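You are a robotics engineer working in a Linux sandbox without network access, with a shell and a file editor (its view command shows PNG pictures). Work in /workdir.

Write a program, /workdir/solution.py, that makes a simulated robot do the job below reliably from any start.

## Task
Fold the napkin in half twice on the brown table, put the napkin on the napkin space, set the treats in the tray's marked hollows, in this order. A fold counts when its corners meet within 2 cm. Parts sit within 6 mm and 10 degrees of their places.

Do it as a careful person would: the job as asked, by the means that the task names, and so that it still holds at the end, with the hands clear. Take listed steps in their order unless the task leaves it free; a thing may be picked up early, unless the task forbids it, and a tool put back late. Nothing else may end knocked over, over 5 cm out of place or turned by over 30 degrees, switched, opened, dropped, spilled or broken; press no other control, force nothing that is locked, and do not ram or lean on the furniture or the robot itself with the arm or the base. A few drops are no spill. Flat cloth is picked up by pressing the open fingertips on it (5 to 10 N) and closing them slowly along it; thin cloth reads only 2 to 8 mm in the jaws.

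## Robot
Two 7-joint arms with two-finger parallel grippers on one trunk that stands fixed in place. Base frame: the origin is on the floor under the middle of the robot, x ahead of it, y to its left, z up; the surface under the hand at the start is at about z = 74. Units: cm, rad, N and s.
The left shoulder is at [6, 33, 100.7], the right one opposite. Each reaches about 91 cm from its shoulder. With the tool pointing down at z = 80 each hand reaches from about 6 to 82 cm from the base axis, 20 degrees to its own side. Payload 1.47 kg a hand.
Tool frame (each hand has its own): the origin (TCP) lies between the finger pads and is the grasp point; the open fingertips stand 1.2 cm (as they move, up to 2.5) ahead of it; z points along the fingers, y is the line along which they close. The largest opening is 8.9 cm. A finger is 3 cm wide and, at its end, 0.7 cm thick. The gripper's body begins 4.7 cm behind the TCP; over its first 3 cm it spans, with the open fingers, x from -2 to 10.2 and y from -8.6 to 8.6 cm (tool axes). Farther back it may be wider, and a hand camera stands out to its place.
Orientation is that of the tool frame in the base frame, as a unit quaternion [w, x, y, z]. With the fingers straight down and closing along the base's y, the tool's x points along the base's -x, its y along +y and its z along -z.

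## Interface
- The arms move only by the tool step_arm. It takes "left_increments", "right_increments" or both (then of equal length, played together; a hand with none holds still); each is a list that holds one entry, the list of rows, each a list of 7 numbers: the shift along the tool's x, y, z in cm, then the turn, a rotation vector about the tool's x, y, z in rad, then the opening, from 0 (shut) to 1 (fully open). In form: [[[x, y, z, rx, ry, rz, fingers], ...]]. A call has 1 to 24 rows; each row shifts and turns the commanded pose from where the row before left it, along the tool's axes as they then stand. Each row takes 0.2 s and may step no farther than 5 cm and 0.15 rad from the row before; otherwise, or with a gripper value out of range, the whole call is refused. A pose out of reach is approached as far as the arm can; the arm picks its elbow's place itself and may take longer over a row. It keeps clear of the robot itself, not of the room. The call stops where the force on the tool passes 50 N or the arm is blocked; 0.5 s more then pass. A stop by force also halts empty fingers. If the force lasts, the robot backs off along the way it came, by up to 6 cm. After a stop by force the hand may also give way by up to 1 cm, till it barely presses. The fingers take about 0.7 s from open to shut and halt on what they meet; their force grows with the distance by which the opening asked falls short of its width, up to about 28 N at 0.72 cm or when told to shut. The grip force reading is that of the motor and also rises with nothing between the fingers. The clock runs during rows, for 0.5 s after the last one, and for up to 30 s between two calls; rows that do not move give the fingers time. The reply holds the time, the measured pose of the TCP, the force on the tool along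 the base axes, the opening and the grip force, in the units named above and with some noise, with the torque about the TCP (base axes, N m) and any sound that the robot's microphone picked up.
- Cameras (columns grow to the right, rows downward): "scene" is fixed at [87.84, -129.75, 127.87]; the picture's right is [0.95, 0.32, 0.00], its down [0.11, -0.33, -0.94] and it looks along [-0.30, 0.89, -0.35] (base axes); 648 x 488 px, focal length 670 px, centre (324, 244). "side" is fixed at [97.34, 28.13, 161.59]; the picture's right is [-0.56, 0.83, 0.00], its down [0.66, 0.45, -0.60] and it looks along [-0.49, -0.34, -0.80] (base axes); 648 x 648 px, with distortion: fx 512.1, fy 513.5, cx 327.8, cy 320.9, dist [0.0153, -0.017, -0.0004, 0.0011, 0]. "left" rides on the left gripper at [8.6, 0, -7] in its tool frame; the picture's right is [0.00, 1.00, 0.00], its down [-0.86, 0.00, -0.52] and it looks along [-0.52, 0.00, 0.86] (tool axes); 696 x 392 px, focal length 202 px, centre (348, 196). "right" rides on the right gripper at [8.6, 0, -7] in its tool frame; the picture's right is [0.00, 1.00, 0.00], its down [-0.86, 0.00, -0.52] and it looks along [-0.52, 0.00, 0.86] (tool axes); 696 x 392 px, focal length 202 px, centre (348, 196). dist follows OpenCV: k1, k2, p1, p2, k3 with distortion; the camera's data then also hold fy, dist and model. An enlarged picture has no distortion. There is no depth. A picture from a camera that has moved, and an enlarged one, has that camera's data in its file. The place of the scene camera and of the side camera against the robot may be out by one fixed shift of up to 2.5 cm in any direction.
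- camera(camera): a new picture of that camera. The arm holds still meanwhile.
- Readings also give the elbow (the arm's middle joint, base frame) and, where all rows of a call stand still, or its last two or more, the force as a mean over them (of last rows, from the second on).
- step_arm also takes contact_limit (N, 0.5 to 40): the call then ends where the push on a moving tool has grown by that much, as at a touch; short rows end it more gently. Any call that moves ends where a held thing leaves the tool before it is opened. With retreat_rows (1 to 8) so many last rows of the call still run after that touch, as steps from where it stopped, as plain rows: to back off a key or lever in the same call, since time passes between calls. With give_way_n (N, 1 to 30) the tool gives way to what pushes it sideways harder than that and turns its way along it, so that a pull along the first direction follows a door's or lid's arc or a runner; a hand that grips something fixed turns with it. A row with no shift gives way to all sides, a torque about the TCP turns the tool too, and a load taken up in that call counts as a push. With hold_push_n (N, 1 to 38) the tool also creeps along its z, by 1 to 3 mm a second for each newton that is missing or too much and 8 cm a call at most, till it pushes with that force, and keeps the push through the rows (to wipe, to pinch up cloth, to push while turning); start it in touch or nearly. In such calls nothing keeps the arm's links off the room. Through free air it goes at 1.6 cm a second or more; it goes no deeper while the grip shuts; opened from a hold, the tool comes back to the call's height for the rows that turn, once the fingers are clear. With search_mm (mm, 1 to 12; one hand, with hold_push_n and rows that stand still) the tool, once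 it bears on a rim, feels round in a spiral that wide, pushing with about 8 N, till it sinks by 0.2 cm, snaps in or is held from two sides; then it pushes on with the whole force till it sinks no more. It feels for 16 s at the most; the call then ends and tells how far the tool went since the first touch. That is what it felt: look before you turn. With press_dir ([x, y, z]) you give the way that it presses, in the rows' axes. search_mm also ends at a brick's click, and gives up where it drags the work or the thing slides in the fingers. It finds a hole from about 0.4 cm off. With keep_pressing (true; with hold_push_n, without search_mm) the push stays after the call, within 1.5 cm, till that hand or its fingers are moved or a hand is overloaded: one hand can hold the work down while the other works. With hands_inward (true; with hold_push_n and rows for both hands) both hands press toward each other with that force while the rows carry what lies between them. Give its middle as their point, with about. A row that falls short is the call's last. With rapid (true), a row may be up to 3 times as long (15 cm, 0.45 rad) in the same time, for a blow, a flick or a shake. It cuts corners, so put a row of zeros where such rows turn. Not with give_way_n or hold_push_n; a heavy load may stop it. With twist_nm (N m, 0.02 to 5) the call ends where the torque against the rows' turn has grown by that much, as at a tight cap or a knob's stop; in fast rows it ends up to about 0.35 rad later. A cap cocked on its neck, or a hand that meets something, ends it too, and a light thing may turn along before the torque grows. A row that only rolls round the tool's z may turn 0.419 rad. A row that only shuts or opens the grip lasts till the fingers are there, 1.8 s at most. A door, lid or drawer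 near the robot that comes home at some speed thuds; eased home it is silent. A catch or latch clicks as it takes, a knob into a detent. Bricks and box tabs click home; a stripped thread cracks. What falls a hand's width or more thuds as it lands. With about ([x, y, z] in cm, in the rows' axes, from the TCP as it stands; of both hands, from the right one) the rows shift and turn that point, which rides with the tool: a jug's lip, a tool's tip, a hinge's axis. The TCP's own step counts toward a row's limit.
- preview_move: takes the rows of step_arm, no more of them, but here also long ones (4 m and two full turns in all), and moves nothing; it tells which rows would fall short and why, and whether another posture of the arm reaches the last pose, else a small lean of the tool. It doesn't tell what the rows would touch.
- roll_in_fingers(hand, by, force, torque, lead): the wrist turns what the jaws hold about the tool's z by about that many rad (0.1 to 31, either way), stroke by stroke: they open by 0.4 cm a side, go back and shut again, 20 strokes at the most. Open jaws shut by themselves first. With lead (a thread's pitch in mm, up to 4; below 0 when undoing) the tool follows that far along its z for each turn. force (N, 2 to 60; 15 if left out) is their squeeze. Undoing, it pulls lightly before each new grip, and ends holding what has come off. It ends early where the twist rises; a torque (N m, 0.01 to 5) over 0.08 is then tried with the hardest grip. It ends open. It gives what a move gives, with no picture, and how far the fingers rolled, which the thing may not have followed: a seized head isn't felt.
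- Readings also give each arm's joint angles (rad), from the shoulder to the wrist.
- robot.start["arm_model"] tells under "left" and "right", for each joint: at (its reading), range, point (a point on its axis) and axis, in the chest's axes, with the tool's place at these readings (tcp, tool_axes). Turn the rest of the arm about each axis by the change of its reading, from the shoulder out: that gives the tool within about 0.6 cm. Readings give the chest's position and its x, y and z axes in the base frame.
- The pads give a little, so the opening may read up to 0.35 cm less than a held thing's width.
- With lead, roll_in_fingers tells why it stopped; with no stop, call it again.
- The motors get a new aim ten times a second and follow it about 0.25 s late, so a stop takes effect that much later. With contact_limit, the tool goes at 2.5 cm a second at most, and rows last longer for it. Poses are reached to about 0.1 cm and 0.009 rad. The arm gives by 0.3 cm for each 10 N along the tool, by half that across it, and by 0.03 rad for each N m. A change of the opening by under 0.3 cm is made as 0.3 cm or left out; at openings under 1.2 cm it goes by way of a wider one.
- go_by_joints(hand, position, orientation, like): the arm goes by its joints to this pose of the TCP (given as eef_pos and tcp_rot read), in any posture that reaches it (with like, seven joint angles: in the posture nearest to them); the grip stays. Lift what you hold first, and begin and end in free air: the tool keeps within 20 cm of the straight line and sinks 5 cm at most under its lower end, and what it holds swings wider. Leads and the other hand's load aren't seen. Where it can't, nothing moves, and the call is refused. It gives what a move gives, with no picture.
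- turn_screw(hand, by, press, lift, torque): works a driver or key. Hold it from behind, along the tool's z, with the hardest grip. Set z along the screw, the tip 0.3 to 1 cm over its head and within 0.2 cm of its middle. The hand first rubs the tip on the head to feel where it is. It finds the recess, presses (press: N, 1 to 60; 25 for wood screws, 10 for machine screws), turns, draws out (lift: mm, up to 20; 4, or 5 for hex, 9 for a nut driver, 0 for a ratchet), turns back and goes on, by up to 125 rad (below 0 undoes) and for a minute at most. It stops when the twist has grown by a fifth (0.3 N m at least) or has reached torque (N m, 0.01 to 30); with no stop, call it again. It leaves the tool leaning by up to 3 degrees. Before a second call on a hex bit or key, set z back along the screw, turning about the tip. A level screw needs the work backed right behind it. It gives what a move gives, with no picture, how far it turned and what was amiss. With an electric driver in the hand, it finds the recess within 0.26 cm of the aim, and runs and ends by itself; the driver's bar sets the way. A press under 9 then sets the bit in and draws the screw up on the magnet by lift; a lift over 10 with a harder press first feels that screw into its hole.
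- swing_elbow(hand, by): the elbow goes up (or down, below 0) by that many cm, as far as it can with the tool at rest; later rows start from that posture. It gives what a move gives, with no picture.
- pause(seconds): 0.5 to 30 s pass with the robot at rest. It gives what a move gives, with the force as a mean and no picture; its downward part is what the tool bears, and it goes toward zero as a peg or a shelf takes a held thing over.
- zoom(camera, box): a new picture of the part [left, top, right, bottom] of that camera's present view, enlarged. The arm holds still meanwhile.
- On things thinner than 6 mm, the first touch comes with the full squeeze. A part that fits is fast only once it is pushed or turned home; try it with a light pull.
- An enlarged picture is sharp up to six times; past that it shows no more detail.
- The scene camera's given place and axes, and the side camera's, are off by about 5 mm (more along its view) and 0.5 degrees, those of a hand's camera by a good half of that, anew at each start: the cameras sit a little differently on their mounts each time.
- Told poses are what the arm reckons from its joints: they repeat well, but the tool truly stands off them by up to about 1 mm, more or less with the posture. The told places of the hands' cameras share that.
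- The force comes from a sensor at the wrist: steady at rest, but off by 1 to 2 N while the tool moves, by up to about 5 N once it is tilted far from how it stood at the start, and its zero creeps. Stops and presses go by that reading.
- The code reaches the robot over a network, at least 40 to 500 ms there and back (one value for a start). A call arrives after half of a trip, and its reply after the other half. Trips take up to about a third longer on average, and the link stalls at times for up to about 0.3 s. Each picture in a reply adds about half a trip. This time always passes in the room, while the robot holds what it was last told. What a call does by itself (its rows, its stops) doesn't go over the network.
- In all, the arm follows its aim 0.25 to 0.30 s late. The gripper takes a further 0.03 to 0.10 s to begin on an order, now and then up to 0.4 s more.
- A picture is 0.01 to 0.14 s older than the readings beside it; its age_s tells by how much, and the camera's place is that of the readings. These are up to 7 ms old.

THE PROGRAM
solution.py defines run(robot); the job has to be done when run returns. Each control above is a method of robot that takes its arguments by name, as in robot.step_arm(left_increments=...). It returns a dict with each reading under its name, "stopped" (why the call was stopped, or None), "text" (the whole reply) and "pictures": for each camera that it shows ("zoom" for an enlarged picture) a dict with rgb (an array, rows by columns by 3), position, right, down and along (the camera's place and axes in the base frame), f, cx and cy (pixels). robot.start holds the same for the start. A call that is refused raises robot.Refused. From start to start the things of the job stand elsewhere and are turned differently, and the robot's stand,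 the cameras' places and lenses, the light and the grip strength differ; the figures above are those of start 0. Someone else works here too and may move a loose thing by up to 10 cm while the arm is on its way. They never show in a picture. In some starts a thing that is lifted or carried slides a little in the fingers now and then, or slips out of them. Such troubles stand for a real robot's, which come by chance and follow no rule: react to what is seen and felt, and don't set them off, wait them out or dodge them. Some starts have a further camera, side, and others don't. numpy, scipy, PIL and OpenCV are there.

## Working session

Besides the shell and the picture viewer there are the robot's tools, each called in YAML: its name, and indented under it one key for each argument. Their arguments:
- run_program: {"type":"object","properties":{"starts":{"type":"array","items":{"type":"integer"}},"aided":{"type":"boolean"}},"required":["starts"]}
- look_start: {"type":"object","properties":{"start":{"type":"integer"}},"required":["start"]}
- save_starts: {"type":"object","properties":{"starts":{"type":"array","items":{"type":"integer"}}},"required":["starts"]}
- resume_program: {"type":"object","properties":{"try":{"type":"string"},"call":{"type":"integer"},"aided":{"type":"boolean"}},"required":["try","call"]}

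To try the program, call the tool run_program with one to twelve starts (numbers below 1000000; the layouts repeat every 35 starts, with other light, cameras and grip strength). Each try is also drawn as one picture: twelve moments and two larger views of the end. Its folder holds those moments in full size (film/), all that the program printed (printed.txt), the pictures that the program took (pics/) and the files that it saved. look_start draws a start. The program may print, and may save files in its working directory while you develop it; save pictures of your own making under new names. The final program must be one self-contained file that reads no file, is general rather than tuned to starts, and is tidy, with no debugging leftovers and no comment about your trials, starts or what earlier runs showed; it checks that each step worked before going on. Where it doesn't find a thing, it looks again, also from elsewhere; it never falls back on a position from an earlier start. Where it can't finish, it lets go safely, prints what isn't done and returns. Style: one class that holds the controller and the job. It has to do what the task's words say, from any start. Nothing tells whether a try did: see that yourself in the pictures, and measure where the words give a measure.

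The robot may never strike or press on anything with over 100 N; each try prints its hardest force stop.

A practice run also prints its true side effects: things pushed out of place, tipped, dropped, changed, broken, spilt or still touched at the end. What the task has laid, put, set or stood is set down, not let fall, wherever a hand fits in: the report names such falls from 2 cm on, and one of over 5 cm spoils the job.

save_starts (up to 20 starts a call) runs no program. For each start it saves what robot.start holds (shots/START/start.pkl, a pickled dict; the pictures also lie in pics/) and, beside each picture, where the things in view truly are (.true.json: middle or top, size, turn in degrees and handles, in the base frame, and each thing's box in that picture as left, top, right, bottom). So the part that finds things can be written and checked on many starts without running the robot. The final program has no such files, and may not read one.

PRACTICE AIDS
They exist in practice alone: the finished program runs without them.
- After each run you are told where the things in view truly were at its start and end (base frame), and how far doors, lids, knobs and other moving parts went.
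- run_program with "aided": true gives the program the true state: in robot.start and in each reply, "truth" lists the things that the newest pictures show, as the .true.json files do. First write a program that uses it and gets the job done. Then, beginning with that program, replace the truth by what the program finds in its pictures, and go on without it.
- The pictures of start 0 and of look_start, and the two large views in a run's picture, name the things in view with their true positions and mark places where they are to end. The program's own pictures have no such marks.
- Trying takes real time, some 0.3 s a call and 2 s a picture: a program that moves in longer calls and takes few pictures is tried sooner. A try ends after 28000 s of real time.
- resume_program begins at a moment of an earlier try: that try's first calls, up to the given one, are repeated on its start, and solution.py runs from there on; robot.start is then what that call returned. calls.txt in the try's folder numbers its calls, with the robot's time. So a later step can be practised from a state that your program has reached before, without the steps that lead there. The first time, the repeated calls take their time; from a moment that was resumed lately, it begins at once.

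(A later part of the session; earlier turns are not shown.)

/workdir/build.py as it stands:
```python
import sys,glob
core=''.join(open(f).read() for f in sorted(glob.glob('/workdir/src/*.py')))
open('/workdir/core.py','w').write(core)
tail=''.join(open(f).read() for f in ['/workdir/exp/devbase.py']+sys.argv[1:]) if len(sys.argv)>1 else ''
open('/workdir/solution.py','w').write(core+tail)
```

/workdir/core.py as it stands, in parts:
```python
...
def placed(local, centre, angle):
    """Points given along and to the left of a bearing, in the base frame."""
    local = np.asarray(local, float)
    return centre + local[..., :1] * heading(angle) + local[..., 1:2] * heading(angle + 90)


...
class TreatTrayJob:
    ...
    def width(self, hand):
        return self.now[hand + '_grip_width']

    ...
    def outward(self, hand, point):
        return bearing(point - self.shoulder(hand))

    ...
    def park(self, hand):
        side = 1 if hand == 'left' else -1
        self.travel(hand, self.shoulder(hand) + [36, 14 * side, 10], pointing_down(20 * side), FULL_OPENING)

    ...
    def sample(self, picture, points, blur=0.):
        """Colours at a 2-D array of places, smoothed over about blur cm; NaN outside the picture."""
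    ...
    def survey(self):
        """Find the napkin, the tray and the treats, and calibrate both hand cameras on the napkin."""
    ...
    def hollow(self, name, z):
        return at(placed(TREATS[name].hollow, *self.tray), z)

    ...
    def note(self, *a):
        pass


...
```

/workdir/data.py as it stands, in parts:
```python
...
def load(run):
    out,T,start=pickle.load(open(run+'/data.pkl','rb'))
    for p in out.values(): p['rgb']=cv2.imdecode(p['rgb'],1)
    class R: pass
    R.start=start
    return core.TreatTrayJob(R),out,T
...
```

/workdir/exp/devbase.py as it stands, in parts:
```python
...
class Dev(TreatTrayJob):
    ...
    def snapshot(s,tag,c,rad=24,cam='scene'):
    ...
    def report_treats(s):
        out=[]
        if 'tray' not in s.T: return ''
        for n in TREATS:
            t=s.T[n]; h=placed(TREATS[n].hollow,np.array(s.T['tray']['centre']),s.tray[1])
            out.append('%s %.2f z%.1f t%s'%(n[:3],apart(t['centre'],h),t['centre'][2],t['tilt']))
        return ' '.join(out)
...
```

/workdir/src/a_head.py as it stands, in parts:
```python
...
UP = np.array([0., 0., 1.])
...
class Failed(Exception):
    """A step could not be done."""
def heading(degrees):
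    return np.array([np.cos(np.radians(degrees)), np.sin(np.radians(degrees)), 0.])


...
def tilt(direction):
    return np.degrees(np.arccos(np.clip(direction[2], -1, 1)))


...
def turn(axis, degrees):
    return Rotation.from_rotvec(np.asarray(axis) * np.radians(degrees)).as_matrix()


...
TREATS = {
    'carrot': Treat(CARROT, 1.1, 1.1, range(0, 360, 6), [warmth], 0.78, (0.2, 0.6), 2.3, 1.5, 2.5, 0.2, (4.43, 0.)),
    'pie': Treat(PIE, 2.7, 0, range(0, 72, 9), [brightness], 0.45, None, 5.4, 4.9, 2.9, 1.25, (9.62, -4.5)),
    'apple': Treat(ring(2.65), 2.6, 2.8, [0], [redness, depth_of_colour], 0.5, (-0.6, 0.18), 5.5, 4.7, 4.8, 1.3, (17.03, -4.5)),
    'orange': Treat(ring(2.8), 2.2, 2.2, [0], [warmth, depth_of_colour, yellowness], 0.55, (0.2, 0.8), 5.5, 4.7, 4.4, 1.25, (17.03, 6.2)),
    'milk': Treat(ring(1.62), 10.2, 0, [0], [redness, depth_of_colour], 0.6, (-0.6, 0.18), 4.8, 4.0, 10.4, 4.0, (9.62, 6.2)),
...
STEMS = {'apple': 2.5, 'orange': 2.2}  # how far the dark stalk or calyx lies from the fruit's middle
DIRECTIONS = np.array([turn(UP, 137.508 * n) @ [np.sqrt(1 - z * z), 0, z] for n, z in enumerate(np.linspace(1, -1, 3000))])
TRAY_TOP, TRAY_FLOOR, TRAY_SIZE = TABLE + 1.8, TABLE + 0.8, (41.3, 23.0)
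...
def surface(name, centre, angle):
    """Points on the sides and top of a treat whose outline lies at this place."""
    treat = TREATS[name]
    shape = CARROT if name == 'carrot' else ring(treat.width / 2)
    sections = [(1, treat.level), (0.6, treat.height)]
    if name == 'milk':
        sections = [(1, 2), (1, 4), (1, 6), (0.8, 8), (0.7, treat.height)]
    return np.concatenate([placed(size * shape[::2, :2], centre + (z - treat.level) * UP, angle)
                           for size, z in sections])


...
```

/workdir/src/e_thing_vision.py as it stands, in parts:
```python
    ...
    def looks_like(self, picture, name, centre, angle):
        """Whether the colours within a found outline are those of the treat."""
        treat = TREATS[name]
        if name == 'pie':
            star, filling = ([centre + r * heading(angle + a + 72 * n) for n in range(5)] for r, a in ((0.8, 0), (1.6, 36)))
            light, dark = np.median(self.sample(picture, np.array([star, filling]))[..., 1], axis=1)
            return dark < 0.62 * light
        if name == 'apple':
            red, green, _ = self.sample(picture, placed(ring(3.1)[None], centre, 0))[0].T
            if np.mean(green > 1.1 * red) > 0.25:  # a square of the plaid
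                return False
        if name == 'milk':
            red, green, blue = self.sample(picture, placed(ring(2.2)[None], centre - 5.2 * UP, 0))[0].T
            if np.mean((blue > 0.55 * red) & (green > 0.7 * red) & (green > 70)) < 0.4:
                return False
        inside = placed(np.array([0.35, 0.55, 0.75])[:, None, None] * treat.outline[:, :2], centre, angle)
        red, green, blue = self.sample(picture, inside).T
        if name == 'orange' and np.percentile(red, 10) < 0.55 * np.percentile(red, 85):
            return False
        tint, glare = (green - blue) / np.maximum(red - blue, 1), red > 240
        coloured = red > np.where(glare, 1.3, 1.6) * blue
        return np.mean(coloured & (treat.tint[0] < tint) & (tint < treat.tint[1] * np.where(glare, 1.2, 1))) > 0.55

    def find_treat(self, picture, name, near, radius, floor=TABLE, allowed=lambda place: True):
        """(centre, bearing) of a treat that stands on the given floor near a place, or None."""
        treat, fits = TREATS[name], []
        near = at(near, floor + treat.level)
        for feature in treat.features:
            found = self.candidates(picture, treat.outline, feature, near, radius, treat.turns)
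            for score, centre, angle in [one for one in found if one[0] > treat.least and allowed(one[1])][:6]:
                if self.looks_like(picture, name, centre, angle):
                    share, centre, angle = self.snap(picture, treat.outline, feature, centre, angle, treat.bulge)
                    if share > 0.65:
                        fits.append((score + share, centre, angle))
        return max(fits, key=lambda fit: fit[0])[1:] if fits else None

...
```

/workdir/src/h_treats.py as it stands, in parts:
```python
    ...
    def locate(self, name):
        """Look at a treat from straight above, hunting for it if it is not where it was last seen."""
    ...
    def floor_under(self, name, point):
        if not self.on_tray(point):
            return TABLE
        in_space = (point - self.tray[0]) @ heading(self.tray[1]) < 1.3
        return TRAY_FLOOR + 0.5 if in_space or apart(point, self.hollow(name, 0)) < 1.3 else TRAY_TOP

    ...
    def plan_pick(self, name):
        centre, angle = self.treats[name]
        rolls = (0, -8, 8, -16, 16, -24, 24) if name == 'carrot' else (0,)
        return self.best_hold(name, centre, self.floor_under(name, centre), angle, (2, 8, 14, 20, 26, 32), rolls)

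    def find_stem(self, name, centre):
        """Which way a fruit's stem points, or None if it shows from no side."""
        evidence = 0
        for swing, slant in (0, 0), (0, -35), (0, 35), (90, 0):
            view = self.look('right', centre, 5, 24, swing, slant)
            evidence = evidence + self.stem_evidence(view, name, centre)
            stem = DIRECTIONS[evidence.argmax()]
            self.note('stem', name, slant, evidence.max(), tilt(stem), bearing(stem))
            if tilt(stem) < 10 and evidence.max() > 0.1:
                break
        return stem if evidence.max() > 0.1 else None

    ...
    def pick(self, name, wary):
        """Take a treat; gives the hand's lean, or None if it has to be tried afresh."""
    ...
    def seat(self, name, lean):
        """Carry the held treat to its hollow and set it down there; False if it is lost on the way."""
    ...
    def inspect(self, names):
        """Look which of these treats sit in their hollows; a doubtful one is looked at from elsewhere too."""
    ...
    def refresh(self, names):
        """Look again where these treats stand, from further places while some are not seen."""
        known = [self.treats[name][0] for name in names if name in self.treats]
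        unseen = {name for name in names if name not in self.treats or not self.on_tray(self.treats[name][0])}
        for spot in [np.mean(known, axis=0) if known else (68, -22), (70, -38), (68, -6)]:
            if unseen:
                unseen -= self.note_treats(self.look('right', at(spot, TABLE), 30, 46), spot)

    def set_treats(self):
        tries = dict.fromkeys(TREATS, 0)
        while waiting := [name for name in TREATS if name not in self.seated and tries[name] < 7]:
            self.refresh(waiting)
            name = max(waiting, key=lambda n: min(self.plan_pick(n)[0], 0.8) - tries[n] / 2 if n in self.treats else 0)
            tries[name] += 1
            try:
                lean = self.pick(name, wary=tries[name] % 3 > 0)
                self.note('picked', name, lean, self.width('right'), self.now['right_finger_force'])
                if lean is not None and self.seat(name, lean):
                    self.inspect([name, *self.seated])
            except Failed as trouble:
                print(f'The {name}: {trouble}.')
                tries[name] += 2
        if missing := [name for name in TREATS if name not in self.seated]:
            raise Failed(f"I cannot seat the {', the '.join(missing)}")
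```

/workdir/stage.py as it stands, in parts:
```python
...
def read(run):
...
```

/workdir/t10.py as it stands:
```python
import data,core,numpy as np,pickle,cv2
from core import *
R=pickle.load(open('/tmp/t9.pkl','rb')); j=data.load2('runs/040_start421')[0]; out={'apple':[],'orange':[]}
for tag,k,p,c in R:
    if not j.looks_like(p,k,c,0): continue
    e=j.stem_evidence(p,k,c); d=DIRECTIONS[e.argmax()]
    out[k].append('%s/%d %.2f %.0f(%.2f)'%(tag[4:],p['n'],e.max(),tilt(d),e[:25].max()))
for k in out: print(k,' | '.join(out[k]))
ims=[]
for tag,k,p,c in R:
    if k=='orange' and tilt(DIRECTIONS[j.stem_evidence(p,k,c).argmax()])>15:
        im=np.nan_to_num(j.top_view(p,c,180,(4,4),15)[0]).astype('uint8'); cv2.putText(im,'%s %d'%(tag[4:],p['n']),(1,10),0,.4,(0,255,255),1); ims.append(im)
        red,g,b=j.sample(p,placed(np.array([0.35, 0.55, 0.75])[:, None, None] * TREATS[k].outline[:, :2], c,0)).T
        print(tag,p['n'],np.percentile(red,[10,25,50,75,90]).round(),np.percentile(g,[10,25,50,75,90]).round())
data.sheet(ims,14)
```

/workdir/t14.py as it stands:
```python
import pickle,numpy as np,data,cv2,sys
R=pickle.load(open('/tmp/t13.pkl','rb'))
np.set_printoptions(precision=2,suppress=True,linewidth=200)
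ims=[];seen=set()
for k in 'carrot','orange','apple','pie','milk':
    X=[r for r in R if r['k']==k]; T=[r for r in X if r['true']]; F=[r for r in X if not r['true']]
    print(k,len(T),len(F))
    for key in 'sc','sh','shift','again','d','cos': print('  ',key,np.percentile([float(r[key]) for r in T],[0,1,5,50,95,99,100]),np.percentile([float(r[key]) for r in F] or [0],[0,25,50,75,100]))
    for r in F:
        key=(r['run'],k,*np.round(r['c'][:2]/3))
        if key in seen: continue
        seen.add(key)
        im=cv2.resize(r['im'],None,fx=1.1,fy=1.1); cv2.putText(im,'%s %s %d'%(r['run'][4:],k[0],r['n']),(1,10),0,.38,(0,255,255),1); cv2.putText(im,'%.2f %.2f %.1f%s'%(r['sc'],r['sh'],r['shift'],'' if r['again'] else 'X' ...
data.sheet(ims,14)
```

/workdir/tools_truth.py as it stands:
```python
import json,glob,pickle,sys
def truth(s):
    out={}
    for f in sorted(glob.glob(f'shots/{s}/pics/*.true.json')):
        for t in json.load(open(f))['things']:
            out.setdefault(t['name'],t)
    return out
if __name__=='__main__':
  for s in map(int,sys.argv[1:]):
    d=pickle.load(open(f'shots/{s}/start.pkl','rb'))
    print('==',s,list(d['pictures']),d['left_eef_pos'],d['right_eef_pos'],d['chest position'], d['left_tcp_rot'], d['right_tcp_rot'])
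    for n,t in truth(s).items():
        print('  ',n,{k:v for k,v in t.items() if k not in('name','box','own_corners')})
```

View /workdir/v/m.png

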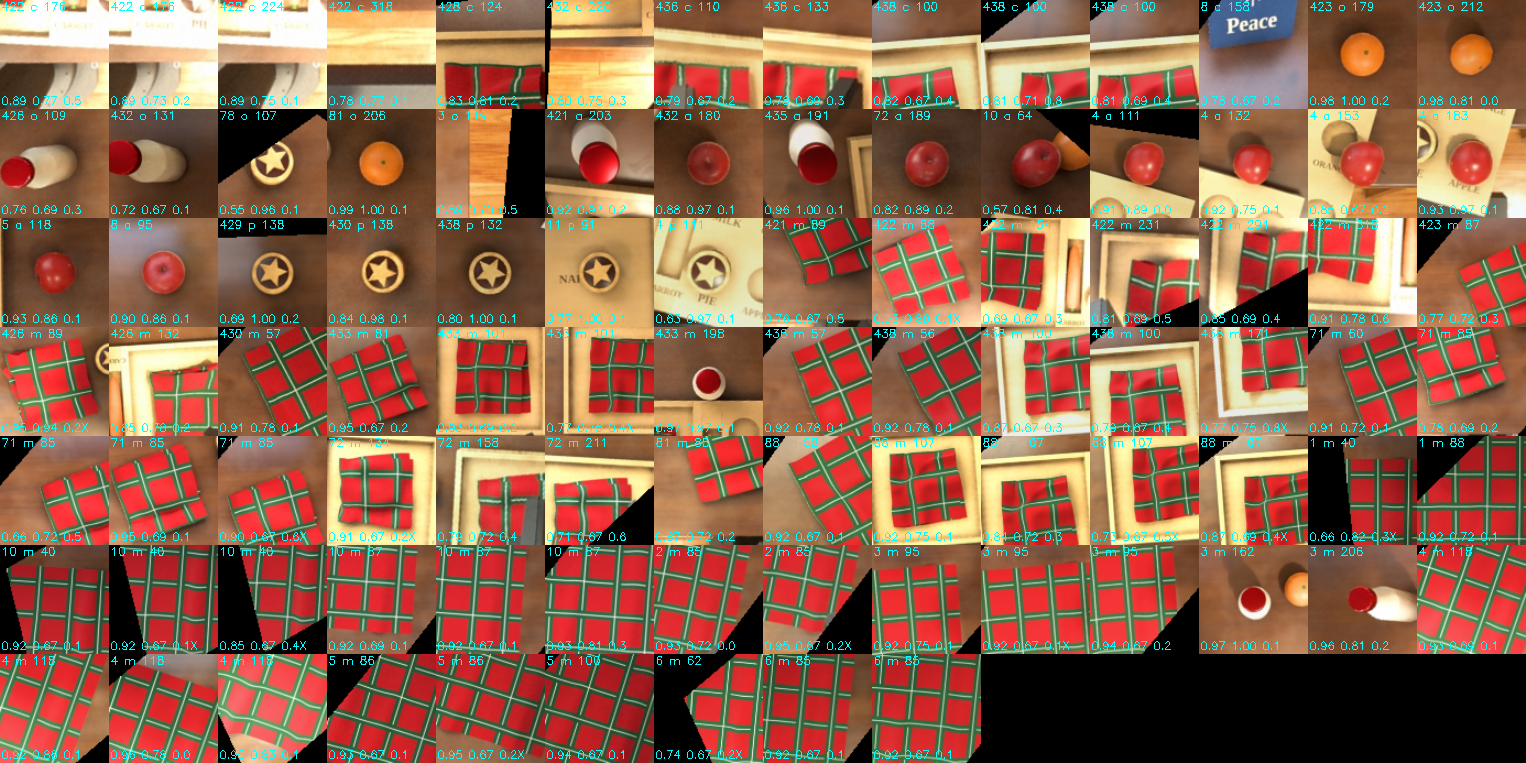

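```bash
cd /workdir && cat > t15.py <<'EOF'
import pickle,numpy as np
R=pickle.load(open('/tmp/t13.pkl','rb'))
np.set_printoptions(precision=2,suppress=True,linewidth=200)
for k in 'carrot','orange':
    X=[r for r in R if r['k']==k]
    def m(r):
        a=np.nanmedian(r['ins'],0); b=np.nanmedian(r['rim'],0); return [a[1]/a[0],a[2]/a[0],a[0],np.mean(np.isfinite(r['ins'][:,0])),r['sh'],r['sc'],np.nanpercentile((a[0]-a[2])/(np.maximum(r['rim'][:,0]-r['rim'][:,2],0)+20),30)]
    T=np.array([m(r) for r in X if r['true']]); print(k,'g/r b/r r vis sh sc contrast'); print(np.percentile(T,[0,1,5,50,95,99,100],axis=0))
    for r in X:
        if not r['true'] and not (k=='orange' and r['sc']>.9): print('   F',r['run'],r['n'],np.array(m(r)))
X=[r for r in R if r['k']=='milk']
g=lambda r:np.mean(r['rim'][:,1]>1.1*r['rim'][:,0])
print(np.percentile([g(r) for r in X if r['true']],[50,90,95,99,100]),np.sort([g(r) for r in X if not r['true']]))
EOF
python t15.py
```

```text
carrot g/r b/r r vis sh sc contrast
[[  0.41   0.09 124.24   1.     0.65   0.78   1.14]
 [  0.42   0.1  140.71   1.     0.71   0.79   1.22]
 [  0.44   0.12 172.25   1.     0.91   0.84   1.3 ]
 [  0.49   0.18 227.57   1.     1.     0.95   2.09]
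 [  0.69   0.41 254.54   1.     1.     0.98   2.91]
 [  0.81   0.59 254.88   1.     1.02   0.98   3.2 ]
 [  0.88   0.65 254.94   1.     1.04   0.98   3.31]]
   F 040_422 176 [  0.76   0.56 226.3    1.     0.77   0.89   1.65]
   F 040_422 176 [  0.78   0.58 242.55   1.     0.73   0.89   1.66]
   F 040_422 176 [  0.8    0.61 248.14   1.     0.75   0.89   1.66]
   F 040_422 224 [  0.79   0.6  249.71   1.     0.75   0.9    1.61]
   F 040_422 224 [  0.76   0.56 227.02   1.     0.75   0.89   1.67]
   F 040_422 318 [  0.83   0.64 246.85   1.     0.75   0.89   1.82]
   F 040_422 318 [  0.86   0.55 254.39   1.     0.77   0.78   1.15]
   F 040_428 124 [  0.77   0.48 208.92   1.     0.81   0.83   0.86]
   F 040_428 187 [  0.78   0.48 213.92   1.     0.83   0.83   0.83]
   F 040_432 220 [  0.61   0.32 251.44   1.     0.75   0.8    1.32]
   F 040_436 110 [  0.79   0.48 225.55   1.     0.67   0.79   0.91]
   F 040_436 133 [  0.81   0.5  242.8    1.     0.69   0.78   0.88]
   F 040_438 100 [  0.78   0.48 201.61   1.     0.67   0.82   1.11]
   F 040_438 100 [  0.78   0.5  161.8    1.     0.71   0.81   1.06]
   F 040_438 100 [  0.77   0.47 189.96   1.     0.69   0.81   1.07]
   F 023_8 158 [  0.7    0.58 108.54   1.     0.67   0.78   1.12]
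orange g/r b/r r vis sh sc contrast
[[  0.49   0.12 147.29   0.81   0.67   0.55   0.65]
 [  0.49   0.13 166.98   0.92   0.67   0.56   0.79]
 [  0.51   0.15 177.23   1.     0.72   0.72   1.03]
 [  0.56   0.2  234.35   1.     1.     0.97   2.19]
 [  0.77   0.47 254.72   1.     1.     0.99   2.71]
 [  0.87   0.62 254.98   1.     1.06   0.99   2.88]
 [  0.95   0.71 255.     1.     1.12   0.99   2.93]]
   F 040_426 109 [  0.84   0.62 201.23   1.     0.69   0.76   0.92]
   F 040_432 131 [  0.81   0.58 160.07   1.     0.67   0.72   1.01]
   F 040_432 131 [  0.82   0.58 161.65   1.     0.72   0.82   1.  ]
   F 031_78 107 [  0.8    0.49 214.96   0.94   0.96   0.55   1.25]
   F 023_3 119 [  0.59   0.24 233.81   1.     0.7    0.59   0.94]
[0. 0. 0. 0. 0.] [0.   0.   0.   0.   0.   0.   0.   0.   0.   0.   0.   0.   0.   0.   0.08 0.08 0.11 0.11 0.11 0.11 0.14 0.14 0.17 0.19 0.19 0.19 0.19 0.19 0.19 0.22 0.22 0.22 0.22 0.25 0.25 0.25 0.28 0.28 0.31
 0.31 0.31 0.31 0.31 0.33 0.36 0.36 0.36 0.39 0.39 0.53 0.61 0.61 0.64 0.64 0.67 0.67 0.67 0.67 0.67 0.69 0.69 0.69 0.72 0.72 0.75 0.75 0.75 0.78 0.78 0.81 0.83 0.83 0.83 0.86 0.86 0.86 0.89 0.89
 0.89 0.89 0.89 0.89 0.89 0.89 0.89 0.89 0.89 0.92 0.92 0.92 0.92 0.94 0.94 0.97 0.97 0.97 1.   1.   1.   1.   1.   1.  ]
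```

```bash
cd /workdir && python - <<'EOF'
p='src/e_thing_vision.py'; s=open(p).read()
old=s[s.index("        if name == 'apple':\n"):s.index("        if name == 'milk':\n")]
new='''        red, green, _ = self.sample(picture, placed(np.multiply.outer((1.2, 1.45), treat.outline[:, :2]), centre, angle)).T
        if np.mean(green > 1.1 * red) > 0.08 and name in ('apple', 'milk'):  # a square of the plaid
            return False
'''
s=s.replace(old,new)
s=s.replace('''        inside = placed(np.array([0.35, 0.55, 0.75])[:, None, None] * treat.outline[:, :2], centre, angle)
''','''        inside = placed(np.multiply.outer((0.35, 0.55, 0.75), treat.outline[:, :2]), centre, angle)
''')
s=s.replace('''        coloured = red > np.where(glare, 1.3, 1.6) * blue
''','''        coloured = np.where(glare, red > 1.3 * blue, (red > 1.6 * blue) & (red > 1.33 * green))
''')
s=s.replace("if share > 0.65:\n                        fits","if share > max(0.65, treat.least + 0.9 - score):\n                        fits")
open(p,'w').write(s)
EOF
python build.py && (time python t7.py 040 031 023)
```

```text
carrot [('table', np.int64(181), 187), ('tray', np.int64(165), 176)]
pie [('table', np.int64(242), 242), ('tray', np.int64(140), 141)]
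apple [('table', np.int64(204), 204), ('tray', np.int64(126), 126)]
orange [('table', np.int64(311), 317), ('tray', np.int64(91), 91)]
milk [('table', np.int64(251), 252), ('tray', np.int64(45), 46)]
26
real	1m1.900s
user	1m37.691s
sys	0m20.110s
```

View /workdir/v/m.png

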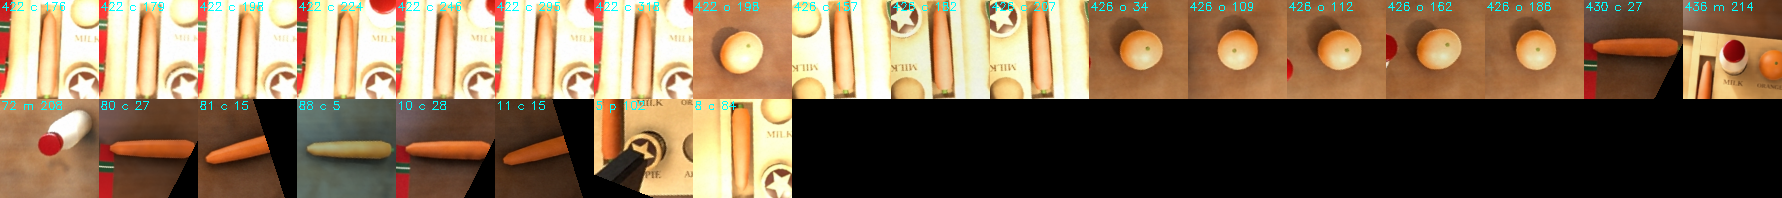

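```bash
cd /workdir && sed -i 's/np.maximum(red - blue, 1), red > 240/np.maximum(red - blue, 1), red > 225/' src/e_thing_vision.py && python build.py && python t7.py 040 031 023 && cp v/m.png v/m1.png && python t13.py 4 040 031 023 && python t14.py | grep -v '^ ' && python -c "
import cv2,numpy as np
a,b=cv2.imread('v/m1.png'),cv2.imread('v/m.png'); W=max(a.shape[1],b.shape[1])
cv2.imwrite('v/m.png',np.vstack([np.pad(x,((0,10),(0,W-x.shape[1]),(0,0))) for x in (a,b)]))"
```

```text
carrot [('table', np.int64(181), 187), ('tray', np.int64(165), 176)]
pie [('table', np.int64(242), 242), ('tray', np.int64(140), 141)]
apple [('table', np.int64(204), 204), ('tray', np.int64(126), 126)]
orange [('table', np.int64(316), 317), ('tray', np.int64(91), 91)]
milk [('table', np.int64(251), 252), ('tray', np.int64(45), 46)]
21
944
carrot 118 14
orange 272 14
apple 169 27
pie 104 10
milk 206 10
```

View /workdir/v/m.png

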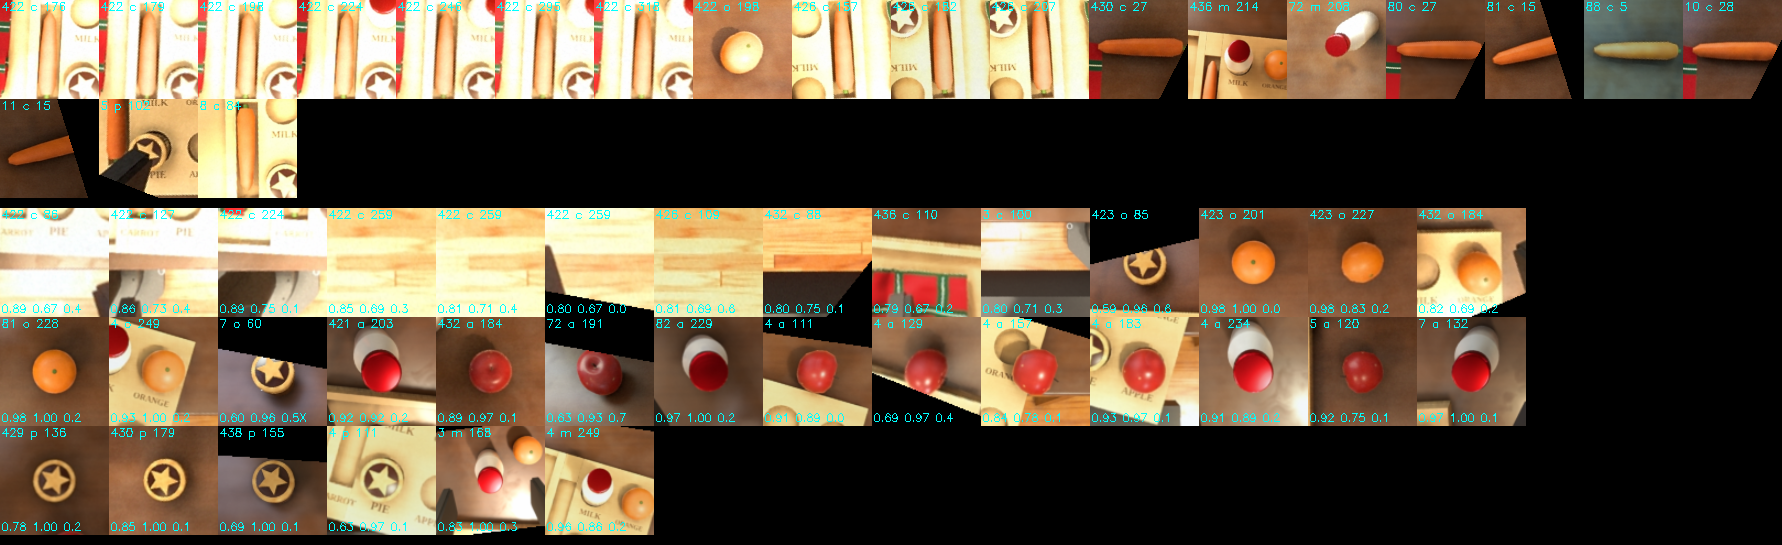

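```bash
cd /workdir && python - <<'EOF'
p='src/e_thing_vision.py'; s=open(p).read()
s=s.replace("if share > max(0.65, treat.least + 0.9 - score):\n","if share > 0.65 and (radius < 5 or score + share > treat.least + 0.9):\n")
s=s.replace("np.percentile(red, 10) < 0.55 * np.percentile(red, 85)","np.nanpercentile(red, 10) < 0.55 * np.nanpercentile(red, 85)")
open(p,'w').write(s)
EOF
python build.py && python t7.py 040 031 023; cat t9.py | head -40; cat exp/quick.py exp/c2.py
```

```text
carrot [('table', np.int64(184), 187), ('tray', np.int64(170), 180)]
pie [('table', np.int64(242), 242), ('tray', np.int64(141), 141)]
apple [('table', np.int64(204), 204), ('tray', np.int64(126), 126)]
orange [('table', np.int64(316), 317), ('tray', np.int64(91), 91)]
milk [('table', np.int64(251), 252), ('tray', np.int64(45), 46)]
16
"""collect near-vertical close views of fruit"""
import data,core,numpy as np,glob,re,sys,pickle,cv2,os
from core import *
from multiprocessing import Pool
def one(r):
    s=int(r.split('start')[1]); j,P,T=data.load2(r); P=[dict(p,hand='right') for p in P if p['rgb'].shape[:2]==(392,696)]; out=[]
    j.tray=at(T['wooden treat tray']['centre'],TRAY_TOP),T['wooden treat tray']['yaw']
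    for p in P:
        if not 26<p['position'][2]-76.4<36.5: continue
        c=j.on_plane(p,[348,196],76.4); fl=TRAY_FLOOR if j.on_tray(c) else TABLE
        for k in 'apple','orange':
            f=j.find_treat(p,k,c,5,fl)
            if f: out.append((r[5:8]+'_%d'%s,k,p,f[0]))
    return out
if __name__=='__main__':
    R=sum(Pool(2).map(one,[r for p in sys.argv[1:] for r in sorted(glob.glob(f'runs/{p}*'))]),[]); pickle.dump(R,open('/tmp/t9.pkl','wb'))
    j=data.load2('runs/040_start421')[0]; ims=[]
    for tag,k,p,c in R:
        if k=='apple':
            im=np.nan_to_num(j.top_view(p,c,180,(4,4),20)[0]).astype('uint8'); cv2.putText(im,'%s %d'%(tag[4:],p['n']),(1,10),0,.4,(0,255,255),1); ims.append(im)
    data.sheet(ims,12)
class Dev(Dev):
    """cloth steps on the truth, for experiments"""
    shift1={'left':0,'right':0}; shift2={'left':(0,0),'right':(0,0)}
    def setup(s):
        TreatTrayJob.park(s,'left'); TreatTrayJob.park(s,'right')
        T=s.T; tr=T['tray']; s.tray=(at(tr['centre'],TRAY_TOP),tr['yaw'])
        for k in TREATS:
            if k in T: s.treats[k]=(at(T[k]['centre'],TABLE+TREATS[k].level),T[k]['yaw'])
        c=np.array(T['napkin']['own_corners']); a=180+wrap(bearing(c[3]+c[2]-c[0]-c[1]),90); s.napkin=(at(c.mean(0),TABLE),a,OPEN)
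        th=np.r_[placed(rectangle(*OPEN),*s.napkin[:2]),s.things()]; s.bounds=th[:,:2].min(0),th[:,:2].max(0)
    def corners(s,c=None):
        s.snapshot('',s.napkin[0] if c is None else c,18); return np.array(s.T['napkin']['own_corners'])
    def view_tray(s): pass
    def see_napkin(s):
        m,a,size=s.napkin; c=s.corners()
        if size==STRIP: a+=wrap(bearing(c[2]-c[3])-a); m=at(placed((.1,-7.85),(c[2]+c[3])/2,a),m[2])
        if size==SQUARE: m=at(placed((1,-.65),np.array(s.T['napkin']['centre']),a),m[2])
        s.napkin=m,a,size; snap=s.snapshot; s.snapshot=lambda *a:0
        s.cloth({OPEN:'open',STRIP:'strip',SQUARE:'square' if m[2]<74.5 else 'tray'}[size]); s.snapshot=snap
        return m,a
    def park(s,h):
        if s.napkin[2]==SQUARE: super().park(h)
    def aim(s,fold,hands):
        hold,(middle,toward,_)=fold.hold,s.napkin
        hover=s.reaching(hold._replace(half=max(hold.half,11)),middle+13*UP,toward,0,fold.opening)
        if len(hands)==1: return super().aim(fold,hands)
        if fold.size==STRIP:
            s.follow([{h:(s.pose(h)[0]+6*UP+(8 if h=='left' else -8)*heading(90),s.pose(h)[1],None) for h in HANDS}])
        for h in HANDS: s.travel(h,*hover[h])
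        return {h:s.reaching(hold,placed(np.add(fold.offsets[h],s.shift2[h] if fold.size==STRIP else (s.shift1[h],0)),middle,toward),toward)[h] for h in HANDS}
    def offs(s,tag,tip,a):
        c=s.corners(tip-6*heading(a)); k=(c-at(tip,74))@np.c_[heading(a),heading(a+90),UP]
        s.note('OFF',tag,'gap',max(np.linalg.norm(p-q) for p in c for q in c),'along',k[:,0].round(1),'across',k[:,1].round(1),'z',k[:,2].round(1))
class Dev(Dev):
    def park(s,h):
        if s.napkin[2]==SQUARE: TreatTrayJob.park(s,h)
    def lead(s,hold,steps):
        TreatTrayJob.lead(s,hold,steps)
        if len(hold.splay)==1: s.offs('p',*steps[-1][:2])
    def move_napkin(s):
        super().move_napkin(); d=s.napkin[1]; t=s.T['napkin']
        s.note('landed',(np.array(t['centre'])-placed(NAPKIN_SPACE,*s.tray))@np.c_[heading(d),heading(d+90)],'dir',d,'yaw',t.get('yaw'),'tray',np.array(s.T['tray']['centre'])-s.tray[0])
@guarded
def run(j):
    j.note('VAR',j.start_no%35); j.setup(); j.fold(FIRST_FOLD); j.fold(SECOND_FOLD); j.move_napkin(); print(*j.gaps)
```

```bash
cd /workdir && python - <<'EOF'
p='src/h_treats.py'; s=open(p).read()
s=s.replace('''        treat = TREATS[name]
        centre, angle = self.locate(name)
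        floor = self.floor_under(name, centre)
        _, side''','''        treat, (centre, angle) = TREATS[name], self.treats[name]
        floor = self.floor_under(name, centre)
        _, side''')
s=s.replace('''    def find_stem(self, name, centre):
        """Which way a fruit's stem points, or None if it shows from no side."""
        evidence = 0
''','''    def find_stem(self, name, unseen):
        """Which way a fruit's stem points; if it shows from no side, the direction given for that."""
        centre, evidence = self.treats[name][0], 0
''')
s=s.replace("return stem if evidence.max() > 0.1 else None","return stem if evidence.max() > 0.1 else unseen")
old=s[s.index("    def set_treats(self):"):]
new='''    def set_treat(self, name, attempt):
        """One try at a treat: a fruit that lies askew is turned up, anything else is taken to its hollow."""
        self.locate(name)
        mind_stem = name in STEMS and attempt < 8
        if mind_stem and tilt(stem := self.find_stem(name, heading(0) if attempt else UP)) > ASKEW:
            return self.turn_upright(name, stem)
        lean = self.pick(name, wary=attempt % 3 < 2)
        self.note('picked', name, lean, self.width('right'), self.now['right_finger_force'])
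        if lean is not None and self.seat(name, lean):
            self.inspect([name, *self.seated])
            if mind_stem and name in self.seated and tilt(self.find_stem(name, UP)) > ASKEW:
                self.seated.remove(name)

    def set_treats(self):
        tries = dict.fromkeys(TREATS, 0)
        while waiting := [name for name in TREATS if name not in self.seated and tries[name] < 11]:
            self.refresh(waiting)
            name = max(waiting, key=lambda n: min(self.plan_pick(n)[0], 0.8) - tries[n] / 2 if n in self.treats else 0)
            try:
                self.set_treat(name, tries[name])
            except Failed as trouble:
                print(f'The {name}: {trouble}.')
                tries[name] += 3
            tries[name] += 1
        if missing := [name for name in TREATS if name not in self.seated]:
            raise Failed(f"I cannot seat the {', the '.join(missing)}")

'''
s=s.replace(old,new)
open(p,'w').write(s)
p='src/a_head.py'; s=open(p).read()
s=s.replace("DIRECTIONS = np.array","ASKEW = 12  # degrees by which a stem may seem to lean\nDIRECTIONS = np.array")
open(p,'w').write(s)
EOF
cat > exp/fruit.py <<'EOF'
class Dev(Dev):
    def truth(s,tag,name):
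        s.snapshot(tag,s.treats[name][0],9); t=s.T[name]; s.note('TRUE',tag,name,t['centre'],'tilt',t.get('tilt'),{k:v for k,v in t.items() if k in('up','axis','leans')})
    def turn_upright(s,name,stem):
        super().turn_upright(name,stem); s.truth('turned',name)
    def find_stem(s,name,u):
        r=super().find_stem(name,u); s.truth('looked',name); return r
@guarded
def run(j):
    j.survey(); k=j.start_no%6; rng=np.random.default_rng(j.start_no)
    for name in STEMS:
        angles=[[15],[25],[40],[60],[80],[80,80]][k]; b=j.outward('right',j.treats[name][0])+rng.choice([0,180,60,-60]); k=(k+3)%6
        for a in angles:
            j.locate(name); j.note('VAR',name,a,b); j.turn_upright(name,turn(heading(b+90),a)@UP)
    j.note('GO')
    try: j.set_treats()
    finally:
        j.park('right'); j.snapshot('end',j.tray[0],24); print(j.report_treats(),'real %.0f'%(time.time()-j.t0))
EOF
python build.py exp/fruit.py; python t10.py 2>&1 | tail -8; python -c "
import json;print(json.load(open('shots/0/pics/000_scene.true.json')))" | head -c 2500
```

```text
040_429 130 [ 78.  92. 112. 221. 234.] [ 51.  61.  78. 168. 179.]
040_430 127 [ 70.  80. 107. 244. 251.] [ 37.  46.  76. 183. 193.]
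040_430 204 [ 85.  91. 131. 252. 255.] [ 44.  55.  94. 208. 221.]
040_438 126 [ 74.  79. 118. 221. 223.] [ 41.  50.  92. 193. 201.]
031_80 155 [ 75.  85. 109. 253. 255.] [ 38.  53.  88. 201. 212.]
023_3 72 [ 79.  82. 104. 236. 240.] [ 44.  49.  75. 181. 189.]
023_5 120 [ 92.  95. 100. 104. 106.] [59. 62. 65. 68. 70.]
023_6 62 [ 81.  88. 116. 252. 254.] [ 47.  57.  88. 231. 241.]
{'time_s': 0.0, 'things': [{'name': 'napkin', 'centre': [50.6, 17.4, 74.2], 'corners': [[34.2, 2.1, 74.0], [66.2, 1.2, 74.1], [66.8, 33.1, 74.0], [34.8, 33.3, 74.0]], 'top_z': 75.2, 'own_corners': [[34.8, 33.3, 74.0], [34.2, 2.1, 74.0], [66.2, 1.2, 74.1], [66.8, 33.1, 74.0]], 'lies_open': 1.0, 'box': [292, 201, 454, 257]}, {'name': 'brown table', 'top': [66.0, -5.0, 74.0], 'size': [123.0, 68.0], 'yaw': -90.0}, {'name': 'napkin space', 'top': [47.1, -22.0, 74.8], 'size': [20.8, 20.8], 'yaw': -94.0}, {'name': 'wooden treat tray', 'centre': [46.5, -31.1, 74.9], 'size': [41.3, 23.0, 1.8], 'yaw': -94.0, 'tilt': 0, 'foot_top_z': [74.0, 75.8], 'box': [166, 250, 384, 377]}, {'name': 'small milk bottle', 'centre': [65.8, -58.3, 79.2], 'size': [4.8, 4.8, 10.4], 'yaw': 145.0, 'tilt': 0, 'foot_top_z': [74.0, 84.4], 'box': [329, 338, 365, 421]}, {'name': 'mince pie', 'centre': [78.4, -30.0, 75.4], 'size': [5.5, 5.5, 2.9], 'yaw': -69.0, 'tilt': 0, 'foot_top_z': [74.0, 76.9], 'box': [452, 311, 486, 337]}, {'name': 'small orange', 'centre': [68.8, -30.2, 76.2], 'size': [5.6, 5.6, 4.4], 'yaw': 134.0, 'tilt': 0, 'foot_top_z': [74.0, 78.4], 'box': [395, 297, 428, 326]}, {'name': 'small apple', 'centre': [78.0, -13.7, 76.4], 'size': [5.5, 5.5, 4.8], 'yaw': -91.0, 'tilt': 0, 'foot_top_z': [74.0, 78.8], 'box': [464, 265, 494, 294]}, {'name': 'carrot', 'centre': [64.8, -11.9, 75.1], 'size': [2.5, 2.5, 11.6], 'yaw': 25.0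, 'tilt': 89, 'foot_top_z': [73.6, 76.7], 'box': [401, 261, 423, 290]}]}
```

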